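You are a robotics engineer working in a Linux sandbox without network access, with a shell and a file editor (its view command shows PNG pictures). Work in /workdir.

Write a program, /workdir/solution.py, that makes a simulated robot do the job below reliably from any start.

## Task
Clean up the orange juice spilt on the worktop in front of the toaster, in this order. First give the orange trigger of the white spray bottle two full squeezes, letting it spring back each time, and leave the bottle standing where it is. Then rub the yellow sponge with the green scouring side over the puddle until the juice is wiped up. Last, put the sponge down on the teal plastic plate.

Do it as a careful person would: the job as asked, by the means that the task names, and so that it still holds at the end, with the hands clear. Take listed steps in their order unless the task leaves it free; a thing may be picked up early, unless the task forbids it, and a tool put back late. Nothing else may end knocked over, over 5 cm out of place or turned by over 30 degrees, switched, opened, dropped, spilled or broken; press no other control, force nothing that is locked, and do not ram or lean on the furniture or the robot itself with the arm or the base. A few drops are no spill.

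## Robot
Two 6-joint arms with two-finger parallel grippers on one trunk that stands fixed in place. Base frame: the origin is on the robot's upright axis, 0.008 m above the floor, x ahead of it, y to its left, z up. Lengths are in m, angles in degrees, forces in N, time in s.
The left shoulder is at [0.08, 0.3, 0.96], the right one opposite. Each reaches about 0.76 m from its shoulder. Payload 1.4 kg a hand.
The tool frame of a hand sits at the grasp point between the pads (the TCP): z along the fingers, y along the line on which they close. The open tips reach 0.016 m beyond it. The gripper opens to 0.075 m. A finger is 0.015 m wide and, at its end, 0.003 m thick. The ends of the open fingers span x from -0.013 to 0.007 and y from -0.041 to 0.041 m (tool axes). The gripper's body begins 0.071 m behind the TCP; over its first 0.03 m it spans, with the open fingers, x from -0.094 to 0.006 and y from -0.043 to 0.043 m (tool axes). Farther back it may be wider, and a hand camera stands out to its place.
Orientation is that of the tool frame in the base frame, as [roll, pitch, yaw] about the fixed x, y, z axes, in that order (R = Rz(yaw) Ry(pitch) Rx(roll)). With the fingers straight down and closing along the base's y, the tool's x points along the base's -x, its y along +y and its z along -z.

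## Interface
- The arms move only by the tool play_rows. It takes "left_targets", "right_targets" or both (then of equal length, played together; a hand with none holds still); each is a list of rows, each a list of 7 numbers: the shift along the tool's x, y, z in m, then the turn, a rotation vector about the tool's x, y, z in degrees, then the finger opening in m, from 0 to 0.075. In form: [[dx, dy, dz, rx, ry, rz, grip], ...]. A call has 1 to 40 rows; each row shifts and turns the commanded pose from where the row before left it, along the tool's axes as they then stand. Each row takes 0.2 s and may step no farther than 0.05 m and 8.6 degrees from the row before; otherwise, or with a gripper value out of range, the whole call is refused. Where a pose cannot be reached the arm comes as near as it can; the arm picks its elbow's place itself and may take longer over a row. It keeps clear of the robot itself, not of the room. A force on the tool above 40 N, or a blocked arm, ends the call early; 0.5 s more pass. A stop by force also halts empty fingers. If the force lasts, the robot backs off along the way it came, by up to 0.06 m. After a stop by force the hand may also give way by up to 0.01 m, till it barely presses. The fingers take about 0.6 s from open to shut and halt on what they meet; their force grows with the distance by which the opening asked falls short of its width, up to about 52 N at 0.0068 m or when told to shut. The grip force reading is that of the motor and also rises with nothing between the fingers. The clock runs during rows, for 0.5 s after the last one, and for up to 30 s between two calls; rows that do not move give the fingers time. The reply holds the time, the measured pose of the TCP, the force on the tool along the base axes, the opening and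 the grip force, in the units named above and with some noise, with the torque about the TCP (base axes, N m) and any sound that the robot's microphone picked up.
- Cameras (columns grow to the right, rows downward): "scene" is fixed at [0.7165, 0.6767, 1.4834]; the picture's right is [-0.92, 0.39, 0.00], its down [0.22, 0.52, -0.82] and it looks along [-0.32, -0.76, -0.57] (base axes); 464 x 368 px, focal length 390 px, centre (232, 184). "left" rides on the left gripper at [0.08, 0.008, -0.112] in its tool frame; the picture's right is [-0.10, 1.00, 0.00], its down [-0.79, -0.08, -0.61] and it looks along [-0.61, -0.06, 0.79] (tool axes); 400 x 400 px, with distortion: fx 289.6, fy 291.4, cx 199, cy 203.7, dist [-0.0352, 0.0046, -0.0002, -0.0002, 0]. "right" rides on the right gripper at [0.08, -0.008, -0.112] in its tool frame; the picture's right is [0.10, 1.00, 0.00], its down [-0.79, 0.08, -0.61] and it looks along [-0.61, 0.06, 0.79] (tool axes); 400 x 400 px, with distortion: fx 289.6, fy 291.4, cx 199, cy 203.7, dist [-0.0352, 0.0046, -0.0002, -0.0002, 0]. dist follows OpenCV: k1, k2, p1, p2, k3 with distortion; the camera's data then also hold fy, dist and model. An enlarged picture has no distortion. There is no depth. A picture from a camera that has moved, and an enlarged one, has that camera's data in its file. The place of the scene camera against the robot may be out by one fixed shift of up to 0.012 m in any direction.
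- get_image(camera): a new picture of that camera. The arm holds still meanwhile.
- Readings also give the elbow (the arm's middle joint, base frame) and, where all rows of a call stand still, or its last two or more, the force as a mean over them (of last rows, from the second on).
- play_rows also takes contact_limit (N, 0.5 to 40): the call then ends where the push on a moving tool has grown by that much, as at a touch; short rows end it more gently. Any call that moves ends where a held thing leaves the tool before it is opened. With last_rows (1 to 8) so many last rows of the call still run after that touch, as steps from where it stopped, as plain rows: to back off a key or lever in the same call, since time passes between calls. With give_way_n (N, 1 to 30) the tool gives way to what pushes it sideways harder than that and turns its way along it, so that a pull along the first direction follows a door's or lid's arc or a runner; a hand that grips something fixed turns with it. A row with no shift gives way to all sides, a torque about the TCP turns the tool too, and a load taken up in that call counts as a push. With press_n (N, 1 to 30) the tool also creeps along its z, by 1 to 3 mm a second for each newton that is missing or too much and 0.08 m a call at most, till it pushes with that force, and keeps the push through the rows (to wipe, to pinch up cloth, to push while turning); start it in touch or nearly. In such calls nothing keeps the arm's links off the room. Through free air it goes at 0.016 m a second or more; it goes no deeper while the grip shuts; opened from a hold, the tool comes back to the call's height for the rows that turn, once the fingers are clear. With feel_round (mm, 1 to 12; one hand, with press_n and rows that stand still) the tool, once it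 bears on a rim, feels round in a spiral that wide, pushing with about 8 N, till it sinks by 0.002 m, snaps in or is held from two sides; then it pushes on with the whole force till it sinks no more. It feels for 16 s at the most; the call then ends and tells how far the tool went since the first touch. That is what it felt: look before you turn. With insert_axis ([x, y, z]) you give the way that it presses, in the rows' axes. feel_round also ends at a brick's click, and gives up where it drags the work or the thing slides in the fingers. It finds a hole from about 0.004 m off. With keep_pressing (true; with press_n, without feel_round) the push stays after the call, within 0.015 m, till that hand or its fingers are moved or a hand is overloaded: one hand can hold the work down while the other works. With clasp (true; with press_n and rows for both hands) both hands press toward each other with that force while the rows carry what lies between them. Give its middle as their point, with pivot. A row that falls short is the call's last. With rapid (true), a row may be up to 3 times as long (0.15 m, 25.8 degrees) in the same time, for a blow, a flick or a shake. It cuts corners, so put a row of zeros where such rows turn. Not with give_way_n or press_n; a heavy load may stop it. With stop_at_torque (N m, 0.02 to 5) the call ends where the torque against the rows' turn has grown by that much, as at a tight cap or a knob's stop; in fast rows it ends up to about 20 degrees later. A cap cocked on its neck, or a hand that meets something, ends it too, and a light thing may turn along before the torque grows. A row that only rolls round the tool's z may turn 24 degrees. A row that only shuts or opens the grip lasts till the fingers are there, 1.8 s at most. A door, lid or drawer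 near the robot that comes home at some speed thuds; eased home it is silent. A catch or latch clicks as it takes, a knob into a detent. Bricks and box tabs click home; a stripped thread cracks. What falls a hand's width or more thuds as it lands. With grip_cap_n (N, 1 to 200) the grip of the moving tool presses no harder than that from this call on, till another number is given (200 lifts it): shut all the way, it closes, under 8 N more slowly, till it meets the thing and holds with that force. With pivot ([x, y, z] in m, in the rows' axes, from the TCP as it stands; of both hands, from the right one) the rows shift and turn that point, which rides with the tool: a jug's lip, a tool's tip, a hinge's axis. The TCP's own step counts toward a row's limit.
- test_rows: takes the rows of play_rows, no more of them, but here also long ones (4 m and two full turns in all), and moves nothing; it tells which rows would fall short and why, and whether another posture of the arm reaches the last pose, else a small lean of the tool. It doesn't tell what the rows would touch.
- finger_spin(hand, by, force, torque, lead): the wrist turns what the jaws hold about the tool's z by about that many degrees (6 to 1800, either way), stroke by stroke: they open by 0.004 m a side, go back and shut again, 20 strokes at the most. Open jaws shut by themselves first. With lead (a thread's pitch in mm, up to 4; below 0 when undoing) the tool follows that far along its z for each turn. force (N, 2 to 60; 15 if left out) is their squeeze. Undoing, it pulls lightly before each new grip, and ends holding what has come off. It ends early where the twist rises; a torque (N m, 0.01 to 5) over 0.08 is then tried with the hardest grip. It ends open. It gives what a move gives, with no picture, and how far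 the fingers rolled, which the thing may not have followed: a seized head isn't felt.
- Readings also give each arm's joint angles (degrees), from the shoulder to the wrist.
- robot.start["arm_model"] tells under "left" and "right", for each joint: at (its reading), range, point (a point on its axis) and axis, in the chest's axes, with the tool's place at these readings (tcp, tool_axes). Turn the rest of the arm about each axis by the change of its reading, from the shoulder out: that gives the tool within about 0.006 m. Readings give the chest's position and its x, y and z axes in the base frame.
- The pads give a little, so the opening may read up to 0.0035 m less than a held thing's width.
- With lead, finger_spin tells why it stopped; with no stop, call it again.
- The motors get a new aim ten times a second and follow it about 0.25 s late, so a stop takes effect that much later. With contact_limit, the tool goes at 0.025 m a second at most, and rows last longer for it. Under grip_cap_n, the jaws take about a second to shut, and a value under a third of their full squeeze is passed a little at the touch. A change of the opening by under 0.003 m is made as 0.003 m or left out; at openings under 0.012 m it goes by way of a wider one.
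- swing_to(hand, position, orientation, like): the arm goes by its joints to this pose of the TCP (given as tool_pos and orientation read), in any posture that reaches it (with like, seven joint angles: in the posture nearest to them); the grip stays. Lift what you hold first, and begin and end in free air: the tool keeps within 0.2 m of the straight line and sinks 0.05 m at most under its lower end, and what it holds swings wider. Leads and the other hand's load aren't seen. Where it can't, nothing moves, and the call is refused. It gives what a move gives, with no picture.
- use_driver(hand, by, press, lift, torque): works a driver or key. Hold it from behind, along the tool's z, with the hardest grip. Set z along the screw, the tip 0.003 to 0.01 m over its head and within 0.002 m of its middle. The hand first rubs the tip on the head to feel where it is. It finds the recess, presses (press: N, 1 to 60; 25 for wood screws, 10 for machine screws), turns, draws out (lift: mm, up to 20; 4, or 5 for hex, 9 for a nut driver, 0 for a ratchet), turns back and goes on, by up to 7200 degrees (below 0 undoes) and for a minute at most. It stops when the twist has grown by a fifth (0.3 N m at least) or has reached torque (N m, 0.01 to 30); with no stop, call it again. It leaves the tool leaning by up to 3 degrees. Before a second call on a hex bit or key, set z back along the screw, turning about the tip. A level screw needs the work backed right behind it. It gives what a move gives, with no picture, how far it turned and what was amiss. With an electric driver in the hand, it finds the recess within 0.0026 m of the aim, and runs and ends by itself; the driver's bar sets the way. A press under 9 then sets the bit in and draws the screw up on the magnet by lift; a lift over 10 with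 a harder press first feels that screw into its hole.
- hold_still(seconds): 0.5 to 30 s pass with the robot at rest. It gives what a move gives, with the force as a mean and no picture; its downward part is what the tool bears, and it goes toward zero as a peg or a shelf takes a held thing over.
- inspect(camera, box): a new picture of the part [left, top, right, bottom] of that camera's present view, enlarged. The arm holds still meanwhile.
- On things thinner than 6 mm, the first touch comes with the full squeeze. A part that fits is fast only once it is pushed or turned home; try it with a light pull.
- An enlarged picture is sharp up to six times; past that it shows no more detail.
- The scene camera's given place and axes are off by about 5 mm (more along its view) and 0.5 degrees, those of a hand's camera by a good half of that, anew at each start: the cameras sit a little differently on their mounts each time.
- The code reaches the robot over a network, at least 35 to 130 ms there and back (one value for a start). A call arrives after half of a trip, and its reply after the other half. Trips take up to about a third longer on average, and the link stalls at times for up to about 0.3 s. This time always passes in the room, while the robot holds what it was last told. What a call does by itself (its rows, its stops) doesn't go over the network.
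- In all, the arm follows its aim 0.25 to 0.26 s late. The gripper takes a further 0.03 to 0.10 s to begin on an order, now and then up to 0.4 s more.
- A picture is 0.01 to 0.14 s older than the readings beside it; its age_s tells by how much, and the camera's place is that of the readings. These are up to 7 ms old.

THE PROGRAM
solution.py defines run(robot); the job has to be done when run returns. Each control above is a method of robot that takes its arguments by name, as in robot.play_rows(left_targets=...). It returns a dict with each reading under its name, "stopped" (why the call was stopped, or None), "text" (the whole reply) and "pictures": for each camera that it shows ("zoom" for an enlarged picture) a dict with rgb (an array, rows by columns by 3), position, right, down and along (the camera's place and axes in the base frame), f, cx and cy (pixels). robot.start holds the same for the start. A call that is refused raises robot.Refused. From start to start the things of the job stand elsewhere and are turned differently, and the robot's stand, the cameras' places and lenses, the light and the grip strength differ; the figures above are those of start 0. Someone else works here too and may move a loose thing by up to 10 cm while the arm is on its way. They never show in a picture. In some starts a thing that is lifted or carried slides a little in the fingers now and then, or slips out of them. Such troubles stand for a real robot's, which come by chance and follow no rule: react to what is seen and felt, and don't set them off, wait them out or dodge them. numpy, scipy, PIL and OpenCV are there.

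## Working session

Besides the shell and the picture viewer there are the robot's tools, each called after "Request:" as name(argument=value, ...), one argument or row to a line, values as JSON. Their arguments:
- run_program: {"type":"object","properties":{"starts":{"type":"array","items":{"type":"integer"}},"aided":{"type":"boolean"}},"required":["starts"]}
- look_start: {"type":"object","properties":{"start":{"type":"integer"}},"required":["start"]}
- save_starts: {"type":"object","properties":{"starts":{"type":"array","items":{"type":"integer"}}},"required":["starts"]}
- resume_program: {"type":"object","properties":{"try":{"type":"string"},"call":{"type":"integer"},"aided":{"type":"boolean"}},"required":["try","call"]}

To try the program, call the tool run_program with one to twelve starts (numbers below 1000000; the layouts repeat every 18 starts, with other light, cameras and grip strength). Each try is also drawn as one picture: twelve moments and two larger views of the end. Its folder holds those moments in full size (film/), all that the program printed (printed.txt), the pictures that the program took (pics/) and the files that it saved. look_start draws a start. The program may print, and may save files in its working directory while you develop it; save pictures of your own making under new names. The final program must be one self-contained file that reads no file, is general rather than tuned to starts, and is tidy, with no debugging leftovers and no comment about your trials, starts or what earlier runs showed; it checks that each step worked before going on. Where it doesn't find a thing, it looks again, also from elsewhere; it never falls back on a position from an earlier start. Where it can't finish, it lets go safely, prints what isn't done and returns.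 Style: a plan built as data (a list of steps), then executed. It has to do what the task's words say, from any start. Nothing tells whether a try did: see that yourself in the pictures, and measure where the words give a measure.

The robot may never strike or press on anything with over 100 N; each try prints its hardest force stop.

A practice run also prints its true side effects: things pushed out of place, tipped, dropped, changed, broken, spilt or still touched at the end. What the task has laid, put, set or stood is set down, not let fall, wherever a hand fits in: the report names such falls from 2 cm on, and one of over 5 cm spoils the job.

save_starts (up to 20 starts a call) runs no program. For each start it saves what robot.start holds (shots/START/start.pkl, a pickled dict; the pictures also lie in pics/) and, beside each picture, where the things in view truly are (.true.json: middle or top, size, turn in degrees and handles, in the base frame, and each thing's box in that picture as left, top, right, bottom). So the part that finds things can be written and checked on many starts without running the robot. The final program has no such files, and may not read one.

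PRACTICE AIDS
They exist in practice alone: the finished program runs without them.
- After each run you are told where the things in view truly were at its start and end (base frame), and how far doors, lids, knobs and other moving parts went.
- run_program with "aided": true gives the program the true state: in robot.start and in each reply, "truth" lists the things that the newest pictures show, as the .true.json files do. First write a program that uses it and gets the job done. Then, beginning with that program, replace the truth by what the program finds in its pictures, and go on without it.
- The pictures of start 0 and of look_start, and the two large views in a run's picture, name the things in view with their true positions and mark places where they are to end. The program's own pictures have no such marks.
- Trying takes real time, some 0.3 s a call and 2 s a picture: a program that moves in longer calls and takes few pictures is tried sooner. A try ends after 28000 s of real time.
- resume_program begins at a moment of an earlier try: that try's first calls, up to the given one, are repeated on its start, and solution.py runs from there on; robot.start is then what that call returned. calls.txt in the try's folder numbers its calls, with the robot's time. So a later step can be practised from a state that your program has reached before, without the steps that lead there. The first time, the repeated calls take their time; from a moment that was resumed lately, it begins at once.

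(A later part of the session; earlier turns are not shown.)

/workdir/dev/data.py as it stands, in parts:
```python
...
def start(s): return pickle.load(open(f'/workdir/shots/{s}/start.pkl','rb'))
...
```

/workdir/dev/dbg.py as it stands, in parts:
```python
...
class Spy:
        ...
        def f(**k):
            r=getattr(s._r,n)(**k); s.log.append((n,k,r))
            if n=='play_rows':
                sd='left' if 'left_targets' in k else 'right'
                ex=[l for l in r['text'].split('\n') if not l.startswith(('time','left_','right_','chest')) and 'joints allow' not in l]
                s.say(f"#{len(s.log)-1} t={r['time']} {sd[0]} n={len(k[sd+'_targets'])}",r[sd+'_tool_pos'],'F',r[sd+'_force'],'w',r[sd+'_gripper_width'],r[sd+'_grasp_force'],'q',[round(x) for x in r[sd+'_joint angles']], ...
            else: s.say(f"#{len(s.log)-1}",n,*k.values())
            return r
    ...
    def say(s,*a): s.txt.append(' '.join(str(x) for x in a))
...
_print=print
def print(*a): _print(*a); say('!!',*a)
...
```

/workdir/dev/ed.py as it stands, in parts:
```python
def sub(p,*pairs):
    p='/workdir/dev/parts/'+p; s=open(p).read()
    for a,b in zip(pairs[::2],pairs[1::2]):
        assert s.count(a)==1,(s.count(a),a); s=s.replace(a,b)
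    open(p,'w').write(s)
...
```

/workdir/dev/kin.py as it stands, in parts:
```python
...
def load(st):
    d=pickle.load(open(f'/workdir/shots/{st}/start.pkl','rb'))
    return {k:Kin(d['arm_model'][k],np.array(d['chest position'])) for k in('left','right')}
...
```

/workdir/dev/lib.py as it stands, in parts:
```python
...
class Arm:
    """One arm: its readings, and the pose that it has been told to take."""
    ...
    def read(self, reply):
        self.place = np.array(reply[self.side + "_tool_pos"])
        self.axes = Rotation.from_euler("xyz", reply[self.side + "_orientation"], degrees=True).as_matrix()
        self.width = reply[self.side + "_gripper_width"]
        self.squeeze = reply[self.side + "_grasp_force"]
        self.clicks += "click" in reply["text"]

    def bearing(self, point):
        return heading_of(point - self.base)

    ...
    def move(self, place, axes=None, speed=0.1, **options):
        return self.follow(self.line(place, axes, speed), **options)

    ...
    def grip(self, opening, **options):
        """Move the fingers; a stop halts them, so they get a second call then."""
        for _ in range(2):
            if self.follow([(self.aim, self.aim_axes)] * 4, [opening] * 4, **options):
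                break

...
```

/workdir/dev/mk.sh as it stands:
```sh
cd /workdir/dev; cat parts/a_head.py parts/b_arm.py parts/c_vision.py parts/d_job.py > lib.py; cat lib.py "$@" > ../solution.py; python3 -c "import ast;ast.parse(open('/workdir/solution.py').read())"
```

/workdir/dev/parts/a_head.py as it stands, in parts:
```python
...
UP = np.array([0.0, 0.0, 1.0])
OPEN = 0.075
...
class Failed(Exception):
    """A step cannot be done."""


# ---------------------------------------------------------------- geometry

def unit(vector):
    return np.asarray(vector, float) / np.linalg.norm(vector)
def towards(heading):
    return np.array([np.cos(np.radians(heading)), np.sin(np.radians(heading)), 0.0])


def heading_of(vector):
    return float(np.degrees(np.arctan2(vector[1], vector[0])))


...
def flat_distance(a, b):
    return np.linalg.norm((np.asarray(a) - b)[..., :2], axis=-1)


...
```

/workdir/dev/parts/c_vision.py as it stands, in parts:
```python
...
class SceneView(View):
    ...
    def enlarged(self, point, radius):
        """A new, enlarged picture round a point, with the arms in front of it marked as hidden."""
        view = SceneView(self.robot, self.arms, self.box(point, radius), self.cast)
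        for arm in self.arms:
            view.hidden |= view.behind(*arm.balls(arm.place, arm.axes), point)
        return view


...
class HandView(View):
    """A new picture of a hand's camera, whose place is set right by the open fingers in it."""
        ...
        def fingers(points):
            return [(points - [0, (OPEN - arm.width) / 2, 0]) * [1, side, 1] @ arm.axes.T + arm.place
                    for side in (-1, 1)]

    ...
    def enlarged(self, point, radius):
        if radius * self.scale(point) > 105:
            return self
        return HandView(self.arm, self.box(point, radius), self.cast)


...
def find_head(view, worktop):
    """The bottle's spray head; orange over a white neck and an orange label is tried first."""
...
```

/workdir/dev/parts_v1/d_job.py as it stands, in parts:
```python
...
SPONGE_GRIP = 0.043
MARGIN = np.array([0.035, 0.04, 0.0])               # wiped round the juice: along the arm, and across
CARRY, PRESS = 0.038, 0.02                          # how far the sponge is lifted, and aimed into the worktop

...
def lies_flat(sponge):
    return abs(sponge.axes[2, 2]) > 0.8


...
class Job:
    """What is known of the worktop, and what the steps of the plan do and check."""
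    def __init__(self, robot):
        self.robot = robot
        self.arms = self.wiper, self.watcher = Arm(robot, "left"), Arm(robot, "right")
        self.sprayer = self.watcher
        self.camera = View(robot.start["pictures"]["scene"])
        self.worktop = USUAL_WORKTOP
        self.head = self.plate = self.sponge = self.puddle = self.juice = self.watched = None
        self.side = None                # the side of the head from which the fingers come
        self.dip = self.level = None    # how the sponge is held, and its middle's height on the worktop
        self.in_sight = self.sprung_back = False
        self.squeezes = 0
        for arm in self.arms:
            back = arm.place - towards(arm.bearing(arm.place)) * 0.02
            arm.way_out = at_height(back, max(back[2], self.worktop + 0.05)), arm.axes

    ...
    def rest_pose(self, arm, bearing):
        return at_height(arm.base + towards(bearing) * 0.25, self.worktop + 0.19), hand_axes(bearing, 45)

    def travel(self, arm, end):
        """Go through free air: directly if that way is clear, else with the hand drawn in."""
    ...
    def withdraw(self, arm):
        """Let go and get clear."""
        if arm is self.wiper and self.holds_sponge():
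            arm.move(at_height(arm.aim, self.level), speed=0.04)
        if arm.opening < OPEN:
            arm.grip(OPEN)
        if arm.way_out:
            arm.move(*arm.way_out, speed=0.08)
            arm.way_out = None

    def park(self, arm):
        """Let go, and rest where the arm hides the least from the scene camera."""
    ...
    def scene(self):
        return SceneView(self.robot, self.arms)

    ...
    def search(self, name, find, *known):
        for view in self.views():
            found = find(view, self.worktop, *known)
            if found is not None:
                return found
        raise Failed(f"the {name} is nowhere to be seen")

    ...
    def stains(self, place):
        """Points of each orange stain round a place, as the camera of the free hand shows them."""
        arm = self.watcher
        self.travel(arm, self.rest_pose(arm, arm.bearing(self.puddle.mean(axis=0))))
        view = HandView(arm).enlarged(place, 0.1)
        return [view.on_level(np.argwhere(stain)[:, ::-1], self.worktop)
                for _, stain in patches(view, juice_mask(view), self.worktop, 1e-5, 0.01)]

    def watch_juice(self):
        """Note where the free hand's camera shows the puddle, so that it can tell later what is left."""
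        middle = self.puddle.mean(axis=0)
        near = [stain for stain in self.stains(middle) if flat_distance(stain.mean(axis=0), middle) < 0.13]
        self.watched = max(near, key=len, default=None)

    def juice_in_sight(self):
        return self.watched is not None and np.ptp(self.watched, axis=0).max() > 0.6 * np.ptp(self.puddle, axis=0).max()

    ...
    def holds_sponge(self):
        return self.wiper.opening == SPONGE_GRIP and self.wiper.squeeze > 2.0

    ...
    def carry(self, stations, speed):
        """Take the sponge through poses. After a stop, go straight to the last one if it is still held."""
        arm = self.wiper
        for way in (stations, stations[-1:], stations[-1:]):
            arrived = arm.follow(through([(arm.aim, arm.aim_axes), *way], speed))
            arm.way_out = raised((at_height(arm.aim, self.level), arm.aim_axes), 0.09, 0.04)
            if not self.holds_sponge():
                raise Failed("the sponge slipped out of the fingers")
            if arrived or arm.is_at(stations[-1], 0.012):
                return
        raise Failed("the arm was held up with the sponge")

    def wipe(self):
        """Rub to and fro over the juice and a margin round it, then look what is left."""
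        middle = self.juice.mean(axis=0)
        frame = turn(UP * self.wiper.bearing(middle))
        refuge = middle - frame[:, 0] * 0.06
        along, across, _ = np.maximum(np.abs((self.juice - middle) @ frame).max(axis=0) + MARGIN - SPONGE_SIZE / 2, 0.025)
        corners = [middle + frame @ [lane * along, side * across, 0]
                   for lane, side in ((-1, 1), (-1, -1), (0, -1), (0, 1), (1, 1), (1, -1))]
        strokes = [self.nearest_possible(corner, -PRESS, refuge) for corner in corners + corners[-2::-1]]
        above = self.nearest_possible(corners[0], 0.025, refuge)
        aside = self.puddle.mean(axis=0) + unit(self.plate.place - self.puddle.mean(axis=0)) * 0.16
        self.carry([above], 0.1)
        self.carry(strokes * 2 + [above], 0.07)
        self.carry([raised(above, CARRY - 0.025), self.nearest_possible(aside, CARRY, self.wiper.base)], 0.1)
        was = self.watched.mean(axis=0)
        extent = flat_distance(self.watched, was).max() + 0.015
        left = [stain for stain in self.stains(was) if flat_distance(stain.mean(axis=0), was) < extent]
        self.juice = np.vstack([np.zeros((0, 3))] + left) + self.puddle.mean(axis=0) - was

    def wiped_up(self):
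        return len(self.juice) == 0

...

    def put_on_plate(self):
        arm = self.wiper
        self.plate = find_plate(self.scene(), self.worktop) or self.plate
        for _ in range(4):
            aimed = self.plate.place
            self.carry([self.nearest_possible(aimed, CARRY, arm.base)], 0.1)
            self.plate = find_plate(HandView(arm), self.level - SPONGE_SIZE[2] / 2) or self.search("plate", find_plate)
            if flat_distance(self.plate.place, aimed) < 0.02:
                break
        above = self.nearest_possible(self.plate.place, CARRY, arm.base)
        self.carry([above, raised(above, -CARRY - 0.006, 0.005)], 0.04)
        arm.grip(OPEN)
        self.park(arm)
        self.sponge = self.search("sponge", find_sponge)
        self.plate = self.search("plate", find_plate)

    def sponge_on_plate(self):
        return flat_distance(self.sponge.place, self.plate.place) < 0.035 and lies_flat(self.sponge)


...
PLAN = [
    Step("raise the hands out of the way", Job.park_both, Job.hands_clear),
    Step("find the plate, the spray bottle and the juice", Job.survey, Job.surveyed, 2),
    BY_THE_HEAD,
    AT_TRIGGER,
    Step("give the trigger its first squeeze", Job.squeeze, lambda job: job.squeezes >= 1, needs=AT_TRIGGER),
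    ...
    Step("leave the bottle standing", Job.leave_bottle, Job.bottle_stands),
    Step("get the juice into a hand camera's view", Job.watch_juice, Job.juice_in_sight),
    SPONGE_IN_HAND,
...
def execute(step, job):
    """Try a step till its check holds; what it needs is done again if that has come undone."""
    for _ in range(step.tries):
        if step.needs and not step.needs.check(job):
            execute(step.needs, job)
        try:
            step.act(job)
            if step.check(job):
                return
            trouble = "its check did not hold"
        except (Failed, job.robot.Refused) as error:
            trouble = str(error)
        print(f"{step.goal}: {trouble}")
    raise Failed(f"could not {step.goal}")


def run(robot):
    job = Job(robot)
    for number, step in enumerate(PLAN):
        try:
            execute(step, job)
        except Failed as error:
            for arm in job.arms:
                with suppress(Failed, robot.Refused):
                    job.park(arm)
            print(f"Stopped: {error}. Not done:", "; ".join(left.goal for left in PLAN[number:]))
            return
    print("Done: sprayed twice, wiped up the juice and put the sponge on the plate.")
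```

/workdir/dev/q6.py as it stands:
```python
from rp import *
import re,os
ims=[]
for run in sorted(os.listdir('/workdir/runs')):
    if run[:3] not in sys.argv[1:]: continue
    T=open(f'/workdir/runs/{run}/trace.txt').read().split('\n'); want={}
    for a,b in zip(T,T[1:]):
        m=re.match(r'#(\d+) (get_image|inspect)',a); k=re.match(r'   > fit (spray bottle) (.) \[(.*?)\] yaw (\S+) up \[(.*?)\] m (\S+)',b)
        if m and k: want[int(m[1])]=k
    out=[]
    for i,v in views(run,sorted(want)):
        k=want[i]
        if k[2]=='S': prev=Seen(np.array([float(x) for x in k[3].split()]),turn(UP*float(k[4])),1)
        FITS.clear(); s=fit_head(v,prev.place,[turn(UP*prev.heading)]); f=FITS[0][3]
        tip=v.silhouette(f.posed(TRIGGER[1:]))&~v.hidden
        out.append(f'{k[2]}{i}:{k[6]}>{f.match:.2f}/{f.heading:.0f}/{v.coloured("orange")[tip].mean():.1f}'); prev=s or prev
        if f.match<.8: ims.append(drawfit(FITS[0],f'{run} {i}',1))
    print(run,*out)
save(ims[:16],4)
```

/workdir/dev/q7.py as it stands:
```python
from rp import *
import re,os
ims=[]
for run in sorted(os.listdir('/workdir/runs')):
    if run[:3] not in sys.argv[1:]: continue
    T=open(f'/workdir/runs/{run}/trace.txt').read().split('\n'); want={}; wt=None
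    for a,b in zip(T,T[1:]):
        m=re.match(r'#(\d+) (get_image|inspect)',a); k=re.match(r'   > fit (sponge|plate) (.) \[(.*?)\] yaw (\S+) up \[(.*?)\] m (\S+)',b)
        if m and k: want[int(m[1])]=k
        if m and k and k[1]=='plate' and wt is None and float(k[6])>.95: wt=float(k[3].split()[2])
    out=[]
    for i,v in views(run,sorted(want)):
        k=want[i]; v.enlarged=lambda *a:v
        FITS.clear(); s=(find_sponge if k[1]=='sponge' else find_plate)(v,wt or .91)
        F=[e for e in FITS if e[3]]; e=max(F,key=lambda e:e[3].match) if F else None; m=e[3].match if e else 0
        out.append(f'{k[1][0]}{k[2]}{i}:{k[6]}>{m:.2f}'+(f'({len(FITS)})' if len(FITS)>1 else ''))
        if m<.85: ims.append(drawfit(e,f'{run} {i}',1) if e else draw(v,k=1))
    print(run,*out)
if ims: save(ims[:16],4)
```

View /workdir/dev/t.png

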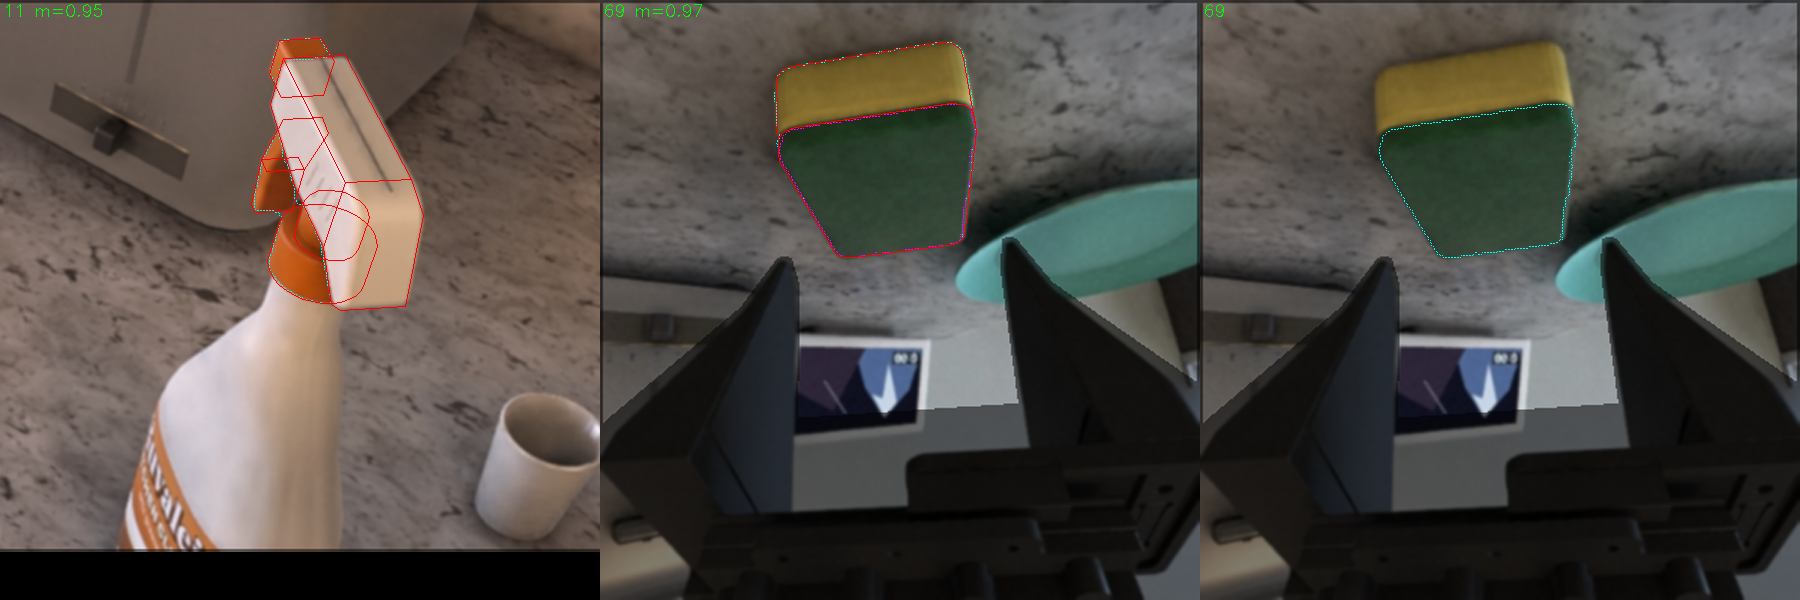

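```bash
cd /workdir/dev; (python3 q6.py 017 018 > q6.out 2>&1 &) ; timeout 560 python3 q7.py 015 017 018 | cut -c1-260; cat q6.out | cut -c1-260
```

```text
015_start11 pS6:0.99>0.99 pS8:0.99>0.99 pS50:0.99>0.99 sS52:0.98>0.98 sH54:0.97>0.97 sH56:0.98>0.98 sH58:0.98>0.98 pS71:0.99>0.99 pH73:0.81>0.99 sS79:0.97>0.98 pS81:0.98>0.99
015_start12 pS6:0.99>0.99 pS8:0.99>0.99 pS52:0.99>0.99 sS54:0.98>0.98 sH56:0.96>0.96 sH58:0.97>0.97 sH60:0.98>0.98 sH62:0.97>0.97 pS75:0.95>0.74 pH77:0.92>0.99 sS84:0.97>0.95 pS86:0.98>0.99
015_start17 pS6:0.84>0.99 pS9:0.99>0.99 pS44:0.88>0.99 sS46:0.98>0.98 sH48:0.97>0.97 sH50:0.98>0.98 sH52:0.97>0.97 pS70:0.99>0.99 pH72:0.97>1.00 sS78:0.97>0.97 pS80:0.98>0.98
015_start2 pS6:0.99>0.99 pS9:0.99>0.99 pS44:0.99>0.99 sS46:0.97>0.97 sH48:0.97>0.97 sH50:0.98>0.98 sH56:0.97>0.97 sH58:0.98>0.98 sH60:0.97>0.97 sH62:0.97>0.97 pS85:0.99>0.99 pH87:0.99>0.99 pH89:0.99>1.00 sS95:0.14>0.78(24) sS98:0.22>0.87(24) sH100:0.26>0.94(2)
015_start26 pS6:0.99>0.99 pS8:0.99>0.99 pS47:0.99>0.99 sS49:0.98>0.98 sH51:0.97>0.97 sH53:0.98>0.98 sH55:0.98>0.98 sH59:0.98>0.98 sH61:0.98>0.98 pS75:0.99>0.99 pH77:0.98>0.99 sS83:0.95>0.97 pS85:0.98>0.99
015_start3 pS6:0.88>0.88 pS9:0.99>0.99 pS44:0.99>0.99 sS46:0.98>0.98 sH48:0.99>0.99 sH50:0.98>0.98 sH56:0.98>0.98 sH58:0.41>0.97(2) sH60:0.63>0.97(2) pS82:0.99>0.99 pH84:0.99>1.00 sS90:0.92>0.97 pS92:0.97>0.98
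017_start19 pS6:0.83>0.83 pS9:0.87>0.87 pS41:0.88>0.88 sS43:0.98>0.98 sH45:0.98>0.98 sH47:0.96>0.96 sH50:0.97>0.97 sH52:0.96>0.96 pS68:0.99>0.99 pH70:1.0>1.00 sS76:0.83>0.83(30) pS78:0.86>0.86
017_start22 pS6:0.99>0.99 pS9:0.99>0.99 pS52:0.99>0.99 sS54:0.97>0.97 sH56:0.83>0.83(18) sH58:0.97>0.97 sH60:0.98>0.98 pS75:0.99>0.99 pH77:0.99>0.99 sS83:0.93>0.93 pS85:0.98>0.98
017_start23 pS6:0.99>0.99 pS8:0.99>0.99 pS49:0.99>0.99 sS51:0.98>0.98 sH53:0.98>0.98 sH57:0.97>0.97 sH64:0.97>0.97 sH66:0.97>0.97 sH69:0.97>0.97 sH71:0.97>0.97 pS86:0.99>0.99 pH88:1.0>1.00 sS94:0.97>0.97 pS96:0.99>0.99
017_start24 pS6:0.99>0.99 pS8:0.99>0.99 pS46:0.99>0.99 sS48:0.97>0.97 sH50:0.97>0.97 sH52:0.96>0.96 sH54:0.97>0.97 sH59:0.96>0.96 sH61:0.97>0.97 pS76:0.99>0.99 pH78:1.0>1.00 sS84:0.93>0.93 pS86:0.99>0.99
017_start25 pS6:0.99>0.99 pS9:0.99>0.99 pS50:0.75>0.75 sS52:0.98>0.98 sH54:0.96>0.96 sH56:0.97>0.97 sH58:0.97>0.97 sH61:0.97>0.97 pS76:0.99>0.99 pH78:0.99>0.99 sS84:0.96>0.96 pS86:0.98>0.98
017_start27 pS6:0.99>0.99 pS9:0.99>0.99 pS41:0.99>0.99 sS43:0.98>0.98 sH45:0.93>0.93 sH47:0.89>0.89 sH53:0.97>0.97 sH55:0.97>0.97 sH61:0.96>0.96 sH63:0.97>0.97 sH69:0.96>0.96 sH71:0.97>0.97 sH73:0.96>0.96 sH75:0.95>0.95 pS88:0.99>0.99 pH90:0.82>0.82 sS96:0.97>
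017_start28 pS6:0.99>0.99 pS9:0.99>0.99 pS44:0.99>0.99 sS46:0.98>0.98 sH48:0.97>0.97 sH50:0.98>0.98 sH54:0.97>0.97 sH56:0.98>0.98 pS71:0.99>0.99 pH73:1.0>1.00 sS79:0.97>0.97 pS81:0.98>0.98
017_start31 pS6:0.99>0.99 pS8:0.99>0.99 pS60:0.99>0.99 sS62:0.97>0.97 sH65:0.73>0.73(18) sH67:0.9>0.90 sH73:0.85>0.86(18) sH75:0.96>0.96 sH77:0.97>0.97 sH79:0.97>0.97 pS94:0.99>0.99 pH96:0.98>0.98 sS103:0.85>0.85(24) pS105:0.98>0.98
017_start32 pS6:0.99>0.99 pS8:0.99>0.99 pS47:0.99>0.99 sS49:0.98>0.98 sH51:0.98>0.98 sH53:0.97>0.97 sH55:0.98>0.98 sH57:0.97>0.97 pS74:0.99>0.99 pH76:0.97>0.98 sS82:0.98>0.98 pS84:0.99>0.99
017_start33 pS6:0.99>0.99 pS8:0.99>0.99 pS54:0.99>0.99 sS56:0.97>0.97 sH58:0.96>0.96 sH60:0.97>0.97 sH64:0.97>0.97 pS79:0.99>0.99 pH81:0.99>0.99 sS87:0.93>0.93 pS89:0.98>0.98
017_start34 pS6:0.99>0.99 pS8:0.99>0.99 pS44:0.99>0.99 sS46:0.98>0.98 sH48:0.96>0.96 sH50:0.98>0.98 sH56:0.98>0.98 pS72:0.99>0.99 pH74:0.99>0.99 sS80:0.97>0.97 pS82:0.99>0.99
017_start36 pS6:0.99>0.99 pS8:0.99>0.99 pS42:0.99>0.99 sS44:0.97>0.97 sH46:0.91>0.91 sH48:0.97>0.97 sH50:0.97>0.97 sH52:0.97>0.97 pS66:0.99>0.99 pH68:1.0>1.00 sS74:0.97>0.97 pS76:0.99>0.99
018_start100 pS6:0.99>0.98 pS9:0.99>0.99 pS42:0.99>0.99 sS44:0.98>0.98 sH46:0.97>0.97 sH48:0.97>0.97 sH51:0.97>0.97 sH54:0.97>0.97 pS71:0.99>0.99 pH73:0.99>0.99 sS79:0.97>0.97 pS81:0.98>0.98
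018_start110 pS6:0.99>0.99 pS8:0.99>0.99 pS51:0.99>0.99 sS53:0.98>0.98 sH55:0.96>0.96 sH57:0.97>0.97 sH63:0.98>0.98 sH65:0.96>0.96 sH67:0.98>0.98 sH69:0.96>0.96 pS86:0.99>0.99 pH88:1.0>1.00 sS94:0.47>0.92(3) pS96:0.98>0.98
018_start1101 pS6:0.78>0.78 pS8:0.99>0.99 pS55:0.99>0.99 sS57:0.98>0.98 sH59:0.97>0.97 sH61:0.97>0.97 sH67:0.97>0.97 sH69:0.4>0.97(5) pS73:0.99>0.99 sS75:0.97>0.97 sH77:0.98>0.98 sH79:0.41>0.98(2) sH81:0.44>0.97(2) pS96:0.99>0.99 pH98:0.99>0.99 pH100:1.0>1.00 
018_start111111 pS6:0.99>0.99 pS8:0.99>0.99 pS52:0.99>0.99 sS54:0.97>0.97 sH56:0.97>0.97 sH58:0.97>0.97 sH60:0.97>0.97 sH62:0.98>0.98 pS78:0.99>0.99 pH80:1.0>1.00 sS86:0.18>0.85(18) pS88:0.98>0.98
018_start2102 pS6:0.99>0.99 pS8:0.99>0.99 pS50:0.99>0.99 sS52:0.98>0.98 sH54:0.97>0.97 sH56:0.97>0.97 sH58:0.97>0.97 pS73:0.99>0.99 pH75:0.99>0.99 pH77:0.99>0.99 sS83:0.96>0.96 pS85:0.99>0.99
018_start3103 pS6:0.99>0.99 pS9:0.99>0.99 pS42:0.99>0.99 sS44:0.97>0.97 sH46:0.96>0.96 sH48:0.96>0.96 sH53:0.96>0.96 sH55:0.96>0.96 sH57:0.96>0.96 pS73:0.99>0.99 pH75:1.0>1.00 sS81:0.97>0.97 pS83:0.98>0.98
018_start40104 pS6:0.99>0.99 pS8:0.99>0.99 pS42:0.99>0.99 sS44:0.98>0.98 sH46:0.95>0.95 sH48:0.98>0.98 sH50:0.97>0.97 pS64:0.99>0.99 pH66:0.99>0.99 sS72:0.87>0.87(24) pS74:0.99>0.99
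018_start50105 pS6:0.99>0.99 pS8:0.99>0.99 pS54:0.99>0.99 sS56:0.98>0.98 sH58:0.96>0.96 sH60:0.97>0.97 sH62:0.97>0.97 sH64:0.98>0.98 pS79:0.99>0.99 pH81:0.98>0.98 sS87:0.48>0.84(24) pS89:0.99>0.99
018_start600106 pS6:0.99>0.99 pS8:0.99>0.99 pS49:0.99>0.99 sS51:0.98>0.98 sH53:0.94>0.94 sH55:0.97>0.97 sH59:0.95>0.95 pS74:0.99>0.99 pH76:0.99>0.99 sS82:0.86>0.86(30) pS84:0.99>0.99
018_start700107 pS6:0.99>0.99 pS9:0.99>0.99 pS84:0.99>0.99 sH89:0.96>0.96 sH91:0.96>0.96 sH93:0.97>0.97 sH99:0.96>0.96 sH103:0.97>0.97 pS119:0.74>0.21(2) pH121:0.99>0.99 sS127:0.12>0.98(2) pS129:0.98>0.98
018_start8108 pS6:0.99>0.99 pS9:0.99>0.99 pS47:0.99>0.99 sS49:0.88>0.88 sH51:0.97>0.97 sH53:0.98>0.98 sH55:0.98>0.98 sH57:0.97>0.97 pS73:0.99>0.99 pH75:0.99>0.99 sS81:0.97>0.97 pS83:0.99>0.99
018_start9109 pS6:0.83>0.83 pS8:0.83>0.83 pS47:0.82>0.82 sS49:0.94>0.94 sH51:0.97>0.97 sH53:0.96>0.96 sH55:0.97>0.97 sH59:0.97>0.97 pS73:0.87>0.87 pH75:1.0>1.00 sS81:0.94>0.94 pS83:0.81>0.81
017_start19 S11:0.95>0.96/48/0.9 S14:0.95>0.96/48/0.9 H17:0.93>0.93/48/0.9 H20:0.92>0.92/47/0.9 H22:0.89>0.89/47/0.9 H26:0.91>0.91/46/0.9 H30:0.88>0.88/46/0.9 S35:0.96>0.96/46/0.9
017_start22 S11:0.95>0.96/49/0.9 S14:0.95>0.96/49/0.9 H17:0.88>0.88/51/0.8 H20:0.93>0.93/49/0.9 H24:0.93>0.93/49/0.9 H26:0.93>0.93/49/0.9 H29:0.95>0.95/48/0.9 H34:0.95>0.95/47/0.9 H42:0.92>0.92/46/0.9 S47:0.94>0.96/47/0.9
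017_start23 S10:0.94>0.95/44/0.9 S13:0.94>0.95/44/0.9 H15:0.9>0.91/49/0.9 H17:0.92>0.92/47/0.9 H19:0.92>0.92/46/0.9 H23:0.91>0.91/44/0.9 H28:0.93>0.93/44/0.9 H32:0.92>0.92/44/0.9 H37:0.92>0.92/45/0.9 H40:0.93>0.93/44/0.9 S44:0.94>0.95/43/0.9
017_start24 S10:0.95>0.95/48/0.9 S13:0.95>0.96/48/0.9 H16:0.84>0.84/46/0.7 H19:0.92>0.92/46/0.9 H22:0.91>0.91/46/0.9 H26:0.92>0.92/45/0.9 H29:0.92>0.92/45/0.9 H33:0.89>0.89/45/0.9 H36:0.93>0.93/45/0.9 S41:0.95>0.95/47/0.9
017_start25 S11:0.95>0.95/55/0.9 S14:0.95>0.96/55/0.9 H17:0.91>0.91/56/0.9 H20:0.93>0.93/56/0.9 H22:0.91>0.91/56/0.9 H25:0.92>0.92/55/0.9 H30:0.92>0.92/54/1.0 H33:0.91>0.91/55/0.9 H36:0.84>0.84/55/0.9 H40:0.94>0.94/56/0.9 S45:0.95>0.96/56/0.9
017_start27 S11:0.95>0.95/48/0.9 S14:0.96>0.96/48/0.9 H17:0.94>0.94/47/0.9 H19:0.93>0.93/46/0.9 H21:0.91>0.91/45/0.9 H26:0.9>0.90/45/0.9 H31:0.93>0.93/46/0.9 S36:0.95>0.95/48/0.9
017_start28 S11:0.95>0.95/49/0.9 S14:0.94>0.95/49/0.9 H17:0.91>0.91/50/0.9 H19:0.92>0.92/48/0.9 H21:0.91>0.91/49/0.9 H26:0.94>0.94/48/0.9 H29:0.91>0.91/48/0.9 H34:0.93>0.93/47/0.9 S39:0.95>0.96/47/0.9
017_start31 S10:0.95>0.96/53/0.9 S13:0.95>0.95/53/0.9 H16:0.89>0.89/56/0.9 H19:0.93>0.93/54/0.9 H21:0.92>0.92/54/0.9 H25:0.92>0.92/53/0.9 H29:0.93>0.93/53/0.9 H31:0.81>0.81/53/0.9 H34:0.94>0.94/53/0.9 H40:0.95>0.95/50/0.9 H43:0.92>0.92/50/0.9 H48:0.96>0.96/49/
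017_start32 S10:0.94>0.95/56/0.9 S13:0.94>0.95/56/0.9 H15:0.93>0.93/55/0.9 H18:0.91>0.91/55/0.9 H21:0.92>0.92/54/0.9 H25:0.93>0.93/55/0.9 H29:0.9>0.90/54/0.9 H38:0.91>0.91/55/0.8 S42:0.94>0.95/56/0.9
017_start33 S10:0.94>0.94/53/0.9 S13:0.94>0.94/53/0.9 H16:0.9>0.90/55/0.9 H19:0.92>0.92/53/1.0 H25:0.91>0.91/53/0.9 H27:0.91>0.91/53/0.9 H29:0.91>0.91/51/0.9 H36:0.92>0.92/50/0.9 H38:0.92>0.92/50/0.9 H44:0.92>0.92/49/0.9 S49:0.95>0.95/51/0.9
017_start34 S10:0.94>0.95/48/0.9 S13:0.94>0.95/48/0.9 H16:0.94>0.94/48/0.9 H18:0.93>0.93/48/0.9 H20:0.92>0.92/48/0.9 H23:0.92>0.92/47/0.9 H29:0.92>0.92/46/0.9 H34:0.86>0.86/45/0.9 S39:0.94>0.95/46/0.9
017_start36 S10:0.94>0.95/49/0.9 S13:0.94>0.95/49/0.9 H16:0.93>0.93/48/0.9 H19:0.92>0.92/48/0.9 H21:0.91>0.91/47/0.9 H26:0.92>0.92/47/0.9 H32:0.91>0.91/47/0.9 S37:0.95>0.95/48/0.9
018_start100 S11:0.95>0.95/49/0.9 S14:0.95>0.95/49/0.9 H17:0.92>0.92/50/0.9 H19:0.93>0.92/49/0.9 H21:0.91>0.91/48/0.9 H25:0.92>0.92/47/0.9 H27:0.91>0.91/47/0.9 H32:0.92>0.92/47/0.9 S37:0.95>0.96/48/0.9
018_start110 S10:0.96>0.96/52/0.9 S13:0.96>0.96/52/0.9 H16:0.93>0.93/52/0.9 H18:0.93>0.93/51/0.9 H21:0.92>0.92/51/0.9 H24:0.93>0.93/51/0.9 H28:0.88>0.88/50/0.9 H31:0.92>0.92/49/0.9 H36:0.9>0.90/50/0.9 H41:0.9>0.90/50/0.9 S46:0.96>0.96/51/0.9
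018_start1101 S10:0.93>0.94/54/0.9 S13:0.93>0.94/54/0.9 H16:0.89>0.89/56/0.8 H19:0.93>0.93/54/0.9 H21:0.92>0.92/54/0.9 H23:0.93>0.93/54/0.9 H25:0.93>0.93/54/0.9 H27:0.89>0.89/54/0.9 H33:0.93>0.93/53/1.0 H36:0.88>0.88/53/0.9 H42:0.95>0.95/49/0.9 H45:0.92>0.92/4
018_start111111 S10:0.94>0.95/53/0.9 S13:0.94>0.95/53/0.9 H16:0.9>0.90/54/0.9 H19:0.91>0.91/53/1.0 H22:0.9>0.90/53/1.0 H26:0.9>0.90/53/0.9 H33:0.93>0.93/52/0.9 H38:0.93>0.93/51/0.9 H42:0.93>0.93/51/0.9 S47:0.95>0.95/52/0.9
018_start2102 S10:0.95>0.96/57/0.9 S13:0.95>0.96/57/0.9 H16:0.91>0.91/56/0.9 H19:0.91>0.91/54/0.9 H23:0.92>0.92/54/0.9 H26:0.91>0.91/55/0.9 H32:0.9>0.90/54/0.8 H37:0.91>0.91/54/0.9 H40:0.91>0.91/54/0.8 S45:0.96>0.96/56/0.9
018_start3103 S11:0.95>0.95/54/0.9 S14:0.95>0.95/54/0.9 H17:0.92>0.92/56/0.9 H19:0.92>0.92/56/0.9 H21:0.9>0.90/56/0.9 H26:0.91>0.91/55/0.9 H32:0.92>0.92/54/0.9 S37:0.96>0.96/53/0.9
018_start40104 S10:0.94>0.95/50/0.9 S13:0.94>0.95/49/0.9 H16:0.91>0.91/48/0.9 H19:0.91>0.91/48/0.9 H21:0.91>0.91/47/0.9 H26:0.93>0.93/47/0.9 H30:0.92>0.92/47/0.9 H32:0.89>0.89/47/0.9 S37:0.95>0.95/49/0.9
018_start50105 S10:0.95>0.96/46/0.9 S14:0.95>0.95/46/0.9 H17:0.89>0.88/48/0.8 H19:0.92>0.92/46/0.9 H22:0.9>0.90/46/0.9 H27:0.92>0.92/47/0.9 H32:0.89>0.89/48/0.9 H40:0.9>0.90/47/0.9 H42:0.91>0.91/47/0.9 H44:0.92>0.92/48/0.9 S49:0.95>0.95/48/0.9
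018_start600106 S10:0.94>0.95/50/0.9 S13:0.95>0.95/50/0.9 H16:0.89>0.89/51/0.9 H19:0.92>0.92/49/0.9 H22:0.91>0.91/49/0.9 H25:0.92>0.92/49/0.9 H30:0.92>0.92/48/0.9 H34:0.93>0.93/48/0.9 H39:0.91>0.91/48/0.9 S44:0.94>0.95/50/0.9
018_start700107 S11:0.55>0.95/52/0.8 S12:0.55>0.96/53/0.8 S13:0.4>0.37/54/0.5 S14:0.4>0.41/-105/0.0 S15:0.55>0.96/52/0.8 S18:0.55>0.96/53/0.8 S19:0.56>0.96/53/0.8 S20:0.37>0.33/55/0.5 S21:0.4>0.43/-104/0.0 S22:0.55>0.96/52/0.8 H24:0.94>0.94/57/0.9 S28:0.55>0.9
018_start8108 S11:0.94>0.95/88/0.9 S14:0.94>0.95/88/0.9 H17:0.92>0.92/87/0.9 H20:0.92>0.92/87/0.9 H22:0.95>0.95/87/0.9 H27:0.9>0.90/87/0.9 H32:0.94>0.94/87/0.9 H37:0.93>0.93/87/0.9 S42:0.94>0.95/88/0.9
018_start9109 S10:0.95>0.96/48/0.9 S13:0.95>0.96/48/0.9 H16:0.9>0.90/48/0.8 H18:0.93>0.93/47/0.9 H20:0.9>0.90/46/0.9 H24:0.89>0.89/43/0.9 H27:0.88>0.88/43/0.9 H33:0.89>0.89/45/0.9 H37:0.88>0.88/45/0.9 S42:0.95>0.96/46/0.9
```

```bash
cd /workdir/dev; cat > q9.py <<'E'
import re,glob,numpy as np,sys
for run in sorted(sum((glob.glob(f'/workdir/runs/{p}*') for p in sys.argv[1:]),[])):
    T=open(run+'/trace.txt').read(); T=T[T.rindex('== put the sponge'):]
    F=[(m[1],m[2],np.array([float(x) for x in m[3].split()]),float(m[4])) for m in re.finditer(r'fit (sponge|plate) (.) \[(.*?)\] yaw \S+ up \[.*?\] m (\S+)',T)]
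    s=max((f for f in F if f[0]=='sponge'),key=lambda f:f[3]); p=[f for f in F if f[0]=='plate'][-1]
    print(run[14:],s[1],p[1],s[3],p[3],((s[2]-p[2])*1e3).round(),round(np.linalg.norm((s[2]-p[2])[:2])*1e3))
E
python3 q9.py 015 017 018
```

```text
015_start11 S S 0.97 0.98 [ 1. -5. 12.] 5
015_start12 S S 0.97 0.98 [ 9. -1. 12.] 9
015_start17 S S 0.97 0.98 [ 7. -5. 18.] 9
015_start2 H S 0.87 0.97 [11. 13.  4.] 17
015_start26 S S 0.95 0.98 [ 5. -4. 17.] 6
015_start3 S S 0.92 0.97 [ 8.  2. 22.] 8
017_start19 S S 0.83 0.86 [10. -6. 11.] 12
017_start22 S S 0.93 0.98 [-3. -2. 17.] 4
017_start23 S S 0.97 0.99 [ 2.  4. 15.] 5
017_start24 S S 0.93 0.99 [-2.  4. 22.] 4
017_start25 S S 0.96 0.98 [ 4. -6. 11.] 8
017_start27 S S 0.97 0.99 [ 4. -5. 18.] 7
017_start28 S S 0.97 0.98 [ 7. -3. 14.] 8
017_start31 S S 0.85 0.98 [ 5. -5. 21.] 7
017_start32 S S 0.98 0.99 [-5.  2. 24.] 5
017_start33 S S 0.93 0.98 [-6.  4. 24.] 7
017_start34 S S 0.97 0.99 [ 1.  0. 15.] 1
017_start36 S S 0.97 0.99 [ 4. -0. 11.] 4
018_start100 S S 0.97 0.98 [ 6. -6. 11.] 9
018_start110 S S 0.84 0.98 [-5. -7. 15.] 9
018_start1101 S S 0.85 0.99 [ 3. -4. 11.] 4
018_start111111 S S 0.85 0.98 [-9. -5. 13.] 10
018_start2102 S S 0.96 0.99 [ 2. -5. 15.] 5
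018_start3103 S S 0.97 0.98 [ 6. -4. 11.] 7
018_start40104 S S 0.87 0.99 [-4. -4. 19.] 5
018_start50105 S S 0.84 0.99 [-7.  1. 11.] 7
018_start600106 S S 0.86 0.99 [-7. -5. 18.] 9
018_start700107 S S 0.98 0.98 [ 1. 12. 17.] 13
018_start8108 S S 0.97 0.99 [-1. -4. 14.] 4
018_start9109 S S 0.94 0.81 [-5. -4. 21.] 6
```

```bash
cd /workdir/dev; cat res.py; python3 - <<'E'
from ed import *
sub('a_head.py','''    """A step cannot be done."""
''','''    """A step cannot be done."""


class Slipped(Failed):
    """The sponge is no longer between the fingers."""
''')
sub('d_job.py','CARRY, PRESS = 0.038, 0.02 ','CARRY, PRESS = 0.045, 0.02 ',
'''        self.head = self.plate = self.sponge = self.puddle = self.juice = self.watched = None
''','''        self.head = self.plate = self.sponge = None
        self.puddle = self.juice = None         # points of all the juice, and of what is left
        self.lookout = self.watched = None      # from where the free hand sees the puddle, and how
''',
'''        self.side = None                # the side''','''        self.side = None                        # the side''',
'''        self.dip = self.level = None    # how''','''        self.dip = self.level = None            # how''',
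'''        arm = self.watcher
        self.travel(arm, self.rest_pose(arm, arm.bearing(self.puddle.mean(axis=0))))
        view = HandView(arm).enlarged(place, 0.1)
''','''        self.travel(self.watcher, self.lookout)
        view = HandView(self.watcher).enlarged(place, 0.1)
''',
'''        near = [stain for stain in self.stains(middle) if flat_distance(stain.mean(axis=0), middle) < 0.13]
        self.watched = max(near, key=len, default=None)
''','''        for veer in (0, -15, 15):
            self.lookout = self.rest_pose(self.watcher, self.watcher.bearing(middle) + veer)
            near = [stain for stain in self.stains(middle) if flat_distance(stain.mean(axis=0), middle) < 0.14]
            self.watched = max(near, key=len, default=None)
            if self.juice_in_sight():
                break
''',
'raise Failed("the sponge slipped out of the fingers")','raise Slipped("the sponge slipped out of the fingers")',
'''then look what is left."""
        middle = self.juice.mean(axis=0)
''','''then look what is left."""
        self.head = find_head(self.scene(), self.worktop) or self.head
        middle = self.juice.mean(axis=0)
''',
'''    def put_on_plate(self):
        arm = self.wiper
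''','''    def lower_onto_plate(self):
        arm = self.wiper
''',
'''        arm.grip(OPEN)
        self.park(arm)
        self.sponge = self.search("sponge", find_sponge)
        self.plate''','''
    def put_on_plate(self):
        """Set the sponge down and look where it lies; one that has slipped may be on the plate, too."""
        with suppress(Slipped):
            self.lower_onto_plate()
        self.wiper.grip(OPEN)
        self.park(self.wiper)
        self.sponge = self.search("sponge", find_sponge)
        self.plate''',
'''< 0.035 and lies_flat(self.sponge)
''','''< 0.04 and lies_flat(self.sponge)

    def give_up(self):
        """Free the hands and take them clear; a sponge that is still held goes on the plate."""
        with suppress(*self.troubles):
            if self.holds_sponge():
                self.put_on_plate()
        for arm in self.arms:
            with suppress(*self.troubles):
                self.park(arm)
''',
'''        self.robot = robot
        self.arms''','''        self.robot = robot
        self.troubles = Failed, robot.Refused, ValueError, cv2.error
        self.arms''',
'except (Failed, job.robot.Refused) as error','except job.troubles as error',
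'''            for arm in job.arms:
                with suppress(Failed, robot.Refused):
                    job.park(arm)
''','''            job.give_up()
''',
'Job.watch_juice, Job.juice_in_sight),','Job.watch_juice, Job.juice_in_sight, 2),')
E
cat > inj.py <<'E'
import os,zlib
PLAN[2:9]=[]
_follow=Arm.follow; _state={}
def _f2(self,poses,openings=None,**o):
    j=_job
    if openings is None and self is j.wiper and j.holds_sponge() and not _state.get('done'):
        for i,(p,ax) in enumerate(poses):
            mid=p+towards(heading_of(ax[:,2]))*.012; _state['n']=_state.get('n',0)+1
            kind,val=_state['sc']
            if kind=='row' and _state['n']>=val or kind=='plate' and j.wiped_up() and flat_distance(mid,_state['plate'])<val+.01:
                _state['done']=1
                _follow(self,poses[:i+1]); say('INJECT slip',kind,val); self.grip(OPEN); self.move(self.aim+UP*.03); self.grip(SPONGE_GRIP); self.move(self.aim-UP*.02)
                return False
    return _follow(self,poses,openings,**o)
Arm.follow=_f2
_run2=run
def run(robot):
    key=tuple(np.round(robot.start['pictures']['scene']['position'],3).tolist())
    _state.clear(); _state['sc']=SC[key]; _state['plate']=np.array(PL[key]); _print('scenario',_state['sc'])
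    _run2(robot)
E
cat > mkinj.py <<'E'
import pickle,json,numpy as np,sys,glob
sc=eval(sys.argv[1]); SC={};PL={}
for s,v in sc.items():
    d=pickle.load(open(f'/workdir/shots/{s}/start.pkl','rb')); key=tuple(np.round(d['pictures']['scene']['position'],3).tolist()); SC[key]=v
    for s2 in range(s%18,100,18):
      for f in glob.glob(f'/workdir/shots/{s2}/pics/*.true.json'):
        t=json.load(open(f)); t=t if isinstance(t,list) else t.get('things',t)
        for x in t:
            if x['name'].endswith('plate'): PL[key]=x['centre']
    assert key in PL,s
open('sc.py','w').write(f'SC={SC}\nPL={PL}\n')
E
ls ../shots | sort -n | tr '\n' ' '; python3 mkinj.py "{37:('row',2),38:('row',10),39:('row',30),40:('plate',.14),41:('plate',.12),42:('plate',.105),43:('plate',.09),45:('plate',.075),46:('plate',.06),47:('plate',.045),48:('plate',.025),49:('plate',.11)}" && sh mk.sh dbg.py sc.py inj.py
```

```text
_MODEL={'left': {'at': [-36.52, 1.4, 0.0, 89.81, 87.24, 89.43, -37.21], 'range': [[-148.0, 173.0], [-88.0, 118.0], [0.0, 0.0], [2.0, 175.0], [-88.0, 88.0], [2.0, 178.0], [-118.0, 118.0]], 'point': [[0.06, 0.3, -0.0409], [0.0761, 0.3119, 0.0], [0.0761, 0.3119, 0.0], [0.0813, 0.3157, 0.2639], [0.2791, 0.4623, 0.3188], [0.3125, 0.487, 0.2459], [0.2817, 0.4638, 0.2095]], 'axis': [[0.0, 0.0, -1.0], [-0.5951, 0.8036, 0.0], [0.0, 0.0, 0.0], [-0.5951, 0.8036, 0.0], [-0.5951, 0.8036, 0.0], [0.8033, 0.5949, 0.0271], [-0.0277, -0.0081, 0.9996]], 'slides': [False, False, False, False, False, False, False], 'tcp': [0.2414, 0.4654, 0.0773], 'tool_axes': [[-0.9995, 0.0123, -0.0276], [0.0121, 0.9999, 0.0084], [0.0277, 0.0081, -0.9996]]}, 'right': {'at': [-0.11, 52.13, 0.0, 50.93, 76.86, 89.99, -0.3], 'range': [[-148.0, 173.0], [-88.0, 118.0], [0.0, 0.0], [2.0, 175.0], [-88.0, 88.0], [2.0,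 178.0], [-118.0, 118.0]], 'point': [[0.06, -0.3, -0.0409], [0.08, -0.3, 0.0], [0.08, -0.3, 0.0], [0.2884, -0.3004, 0.1621], [0.5406, -0.3009, 0.1652], [0.5802, -0.301, 0.0912], [0.5408, -0.3009, 0.0559]], 'axis': [[0.0, 0.0, 1.0], [0.002, 1.0, 0.0], [0.0, 0.0, 0.0], [0.002, 1.0, 0.0], [0.002, 1.0, 0.0], [-1.0, 0.002, -0.0014], [0.0014, 0.0001, -1.0]], 'slides': [False, False, False, False, False, False, False], 'tcp': [0.4969, -0.3011, -0.0752], 'tool_axes': [[-1.0, -0.0033, -0.0014], [-0.0033, 1.0, 0.0001], [0.0014, 0.0001, -1.0]]}}
_run2=run
def run(robot):
    _print(list(robot.start))
    robot.start.setdefault('arm_model',_MODEL); robot.start['pictures']=robot.get_image(camera='scene')['pictures']
    del PLAN[2:8]
    _run2(robot)
0 1 2 3 4 5 6 7 9 10 11 12 13 14 15 16 17 18 19 20 21 22 23 24 25 26 27 28 29 30 31 32 33 34 35 36 37 38 39 40 41 42 43 44 45 46 47 48 49 50 51 52 53 54 55 56 57 58 59 60 61 62 63 64 65 66 67 68 69 70 71 72 73 74 75 76 80 
```

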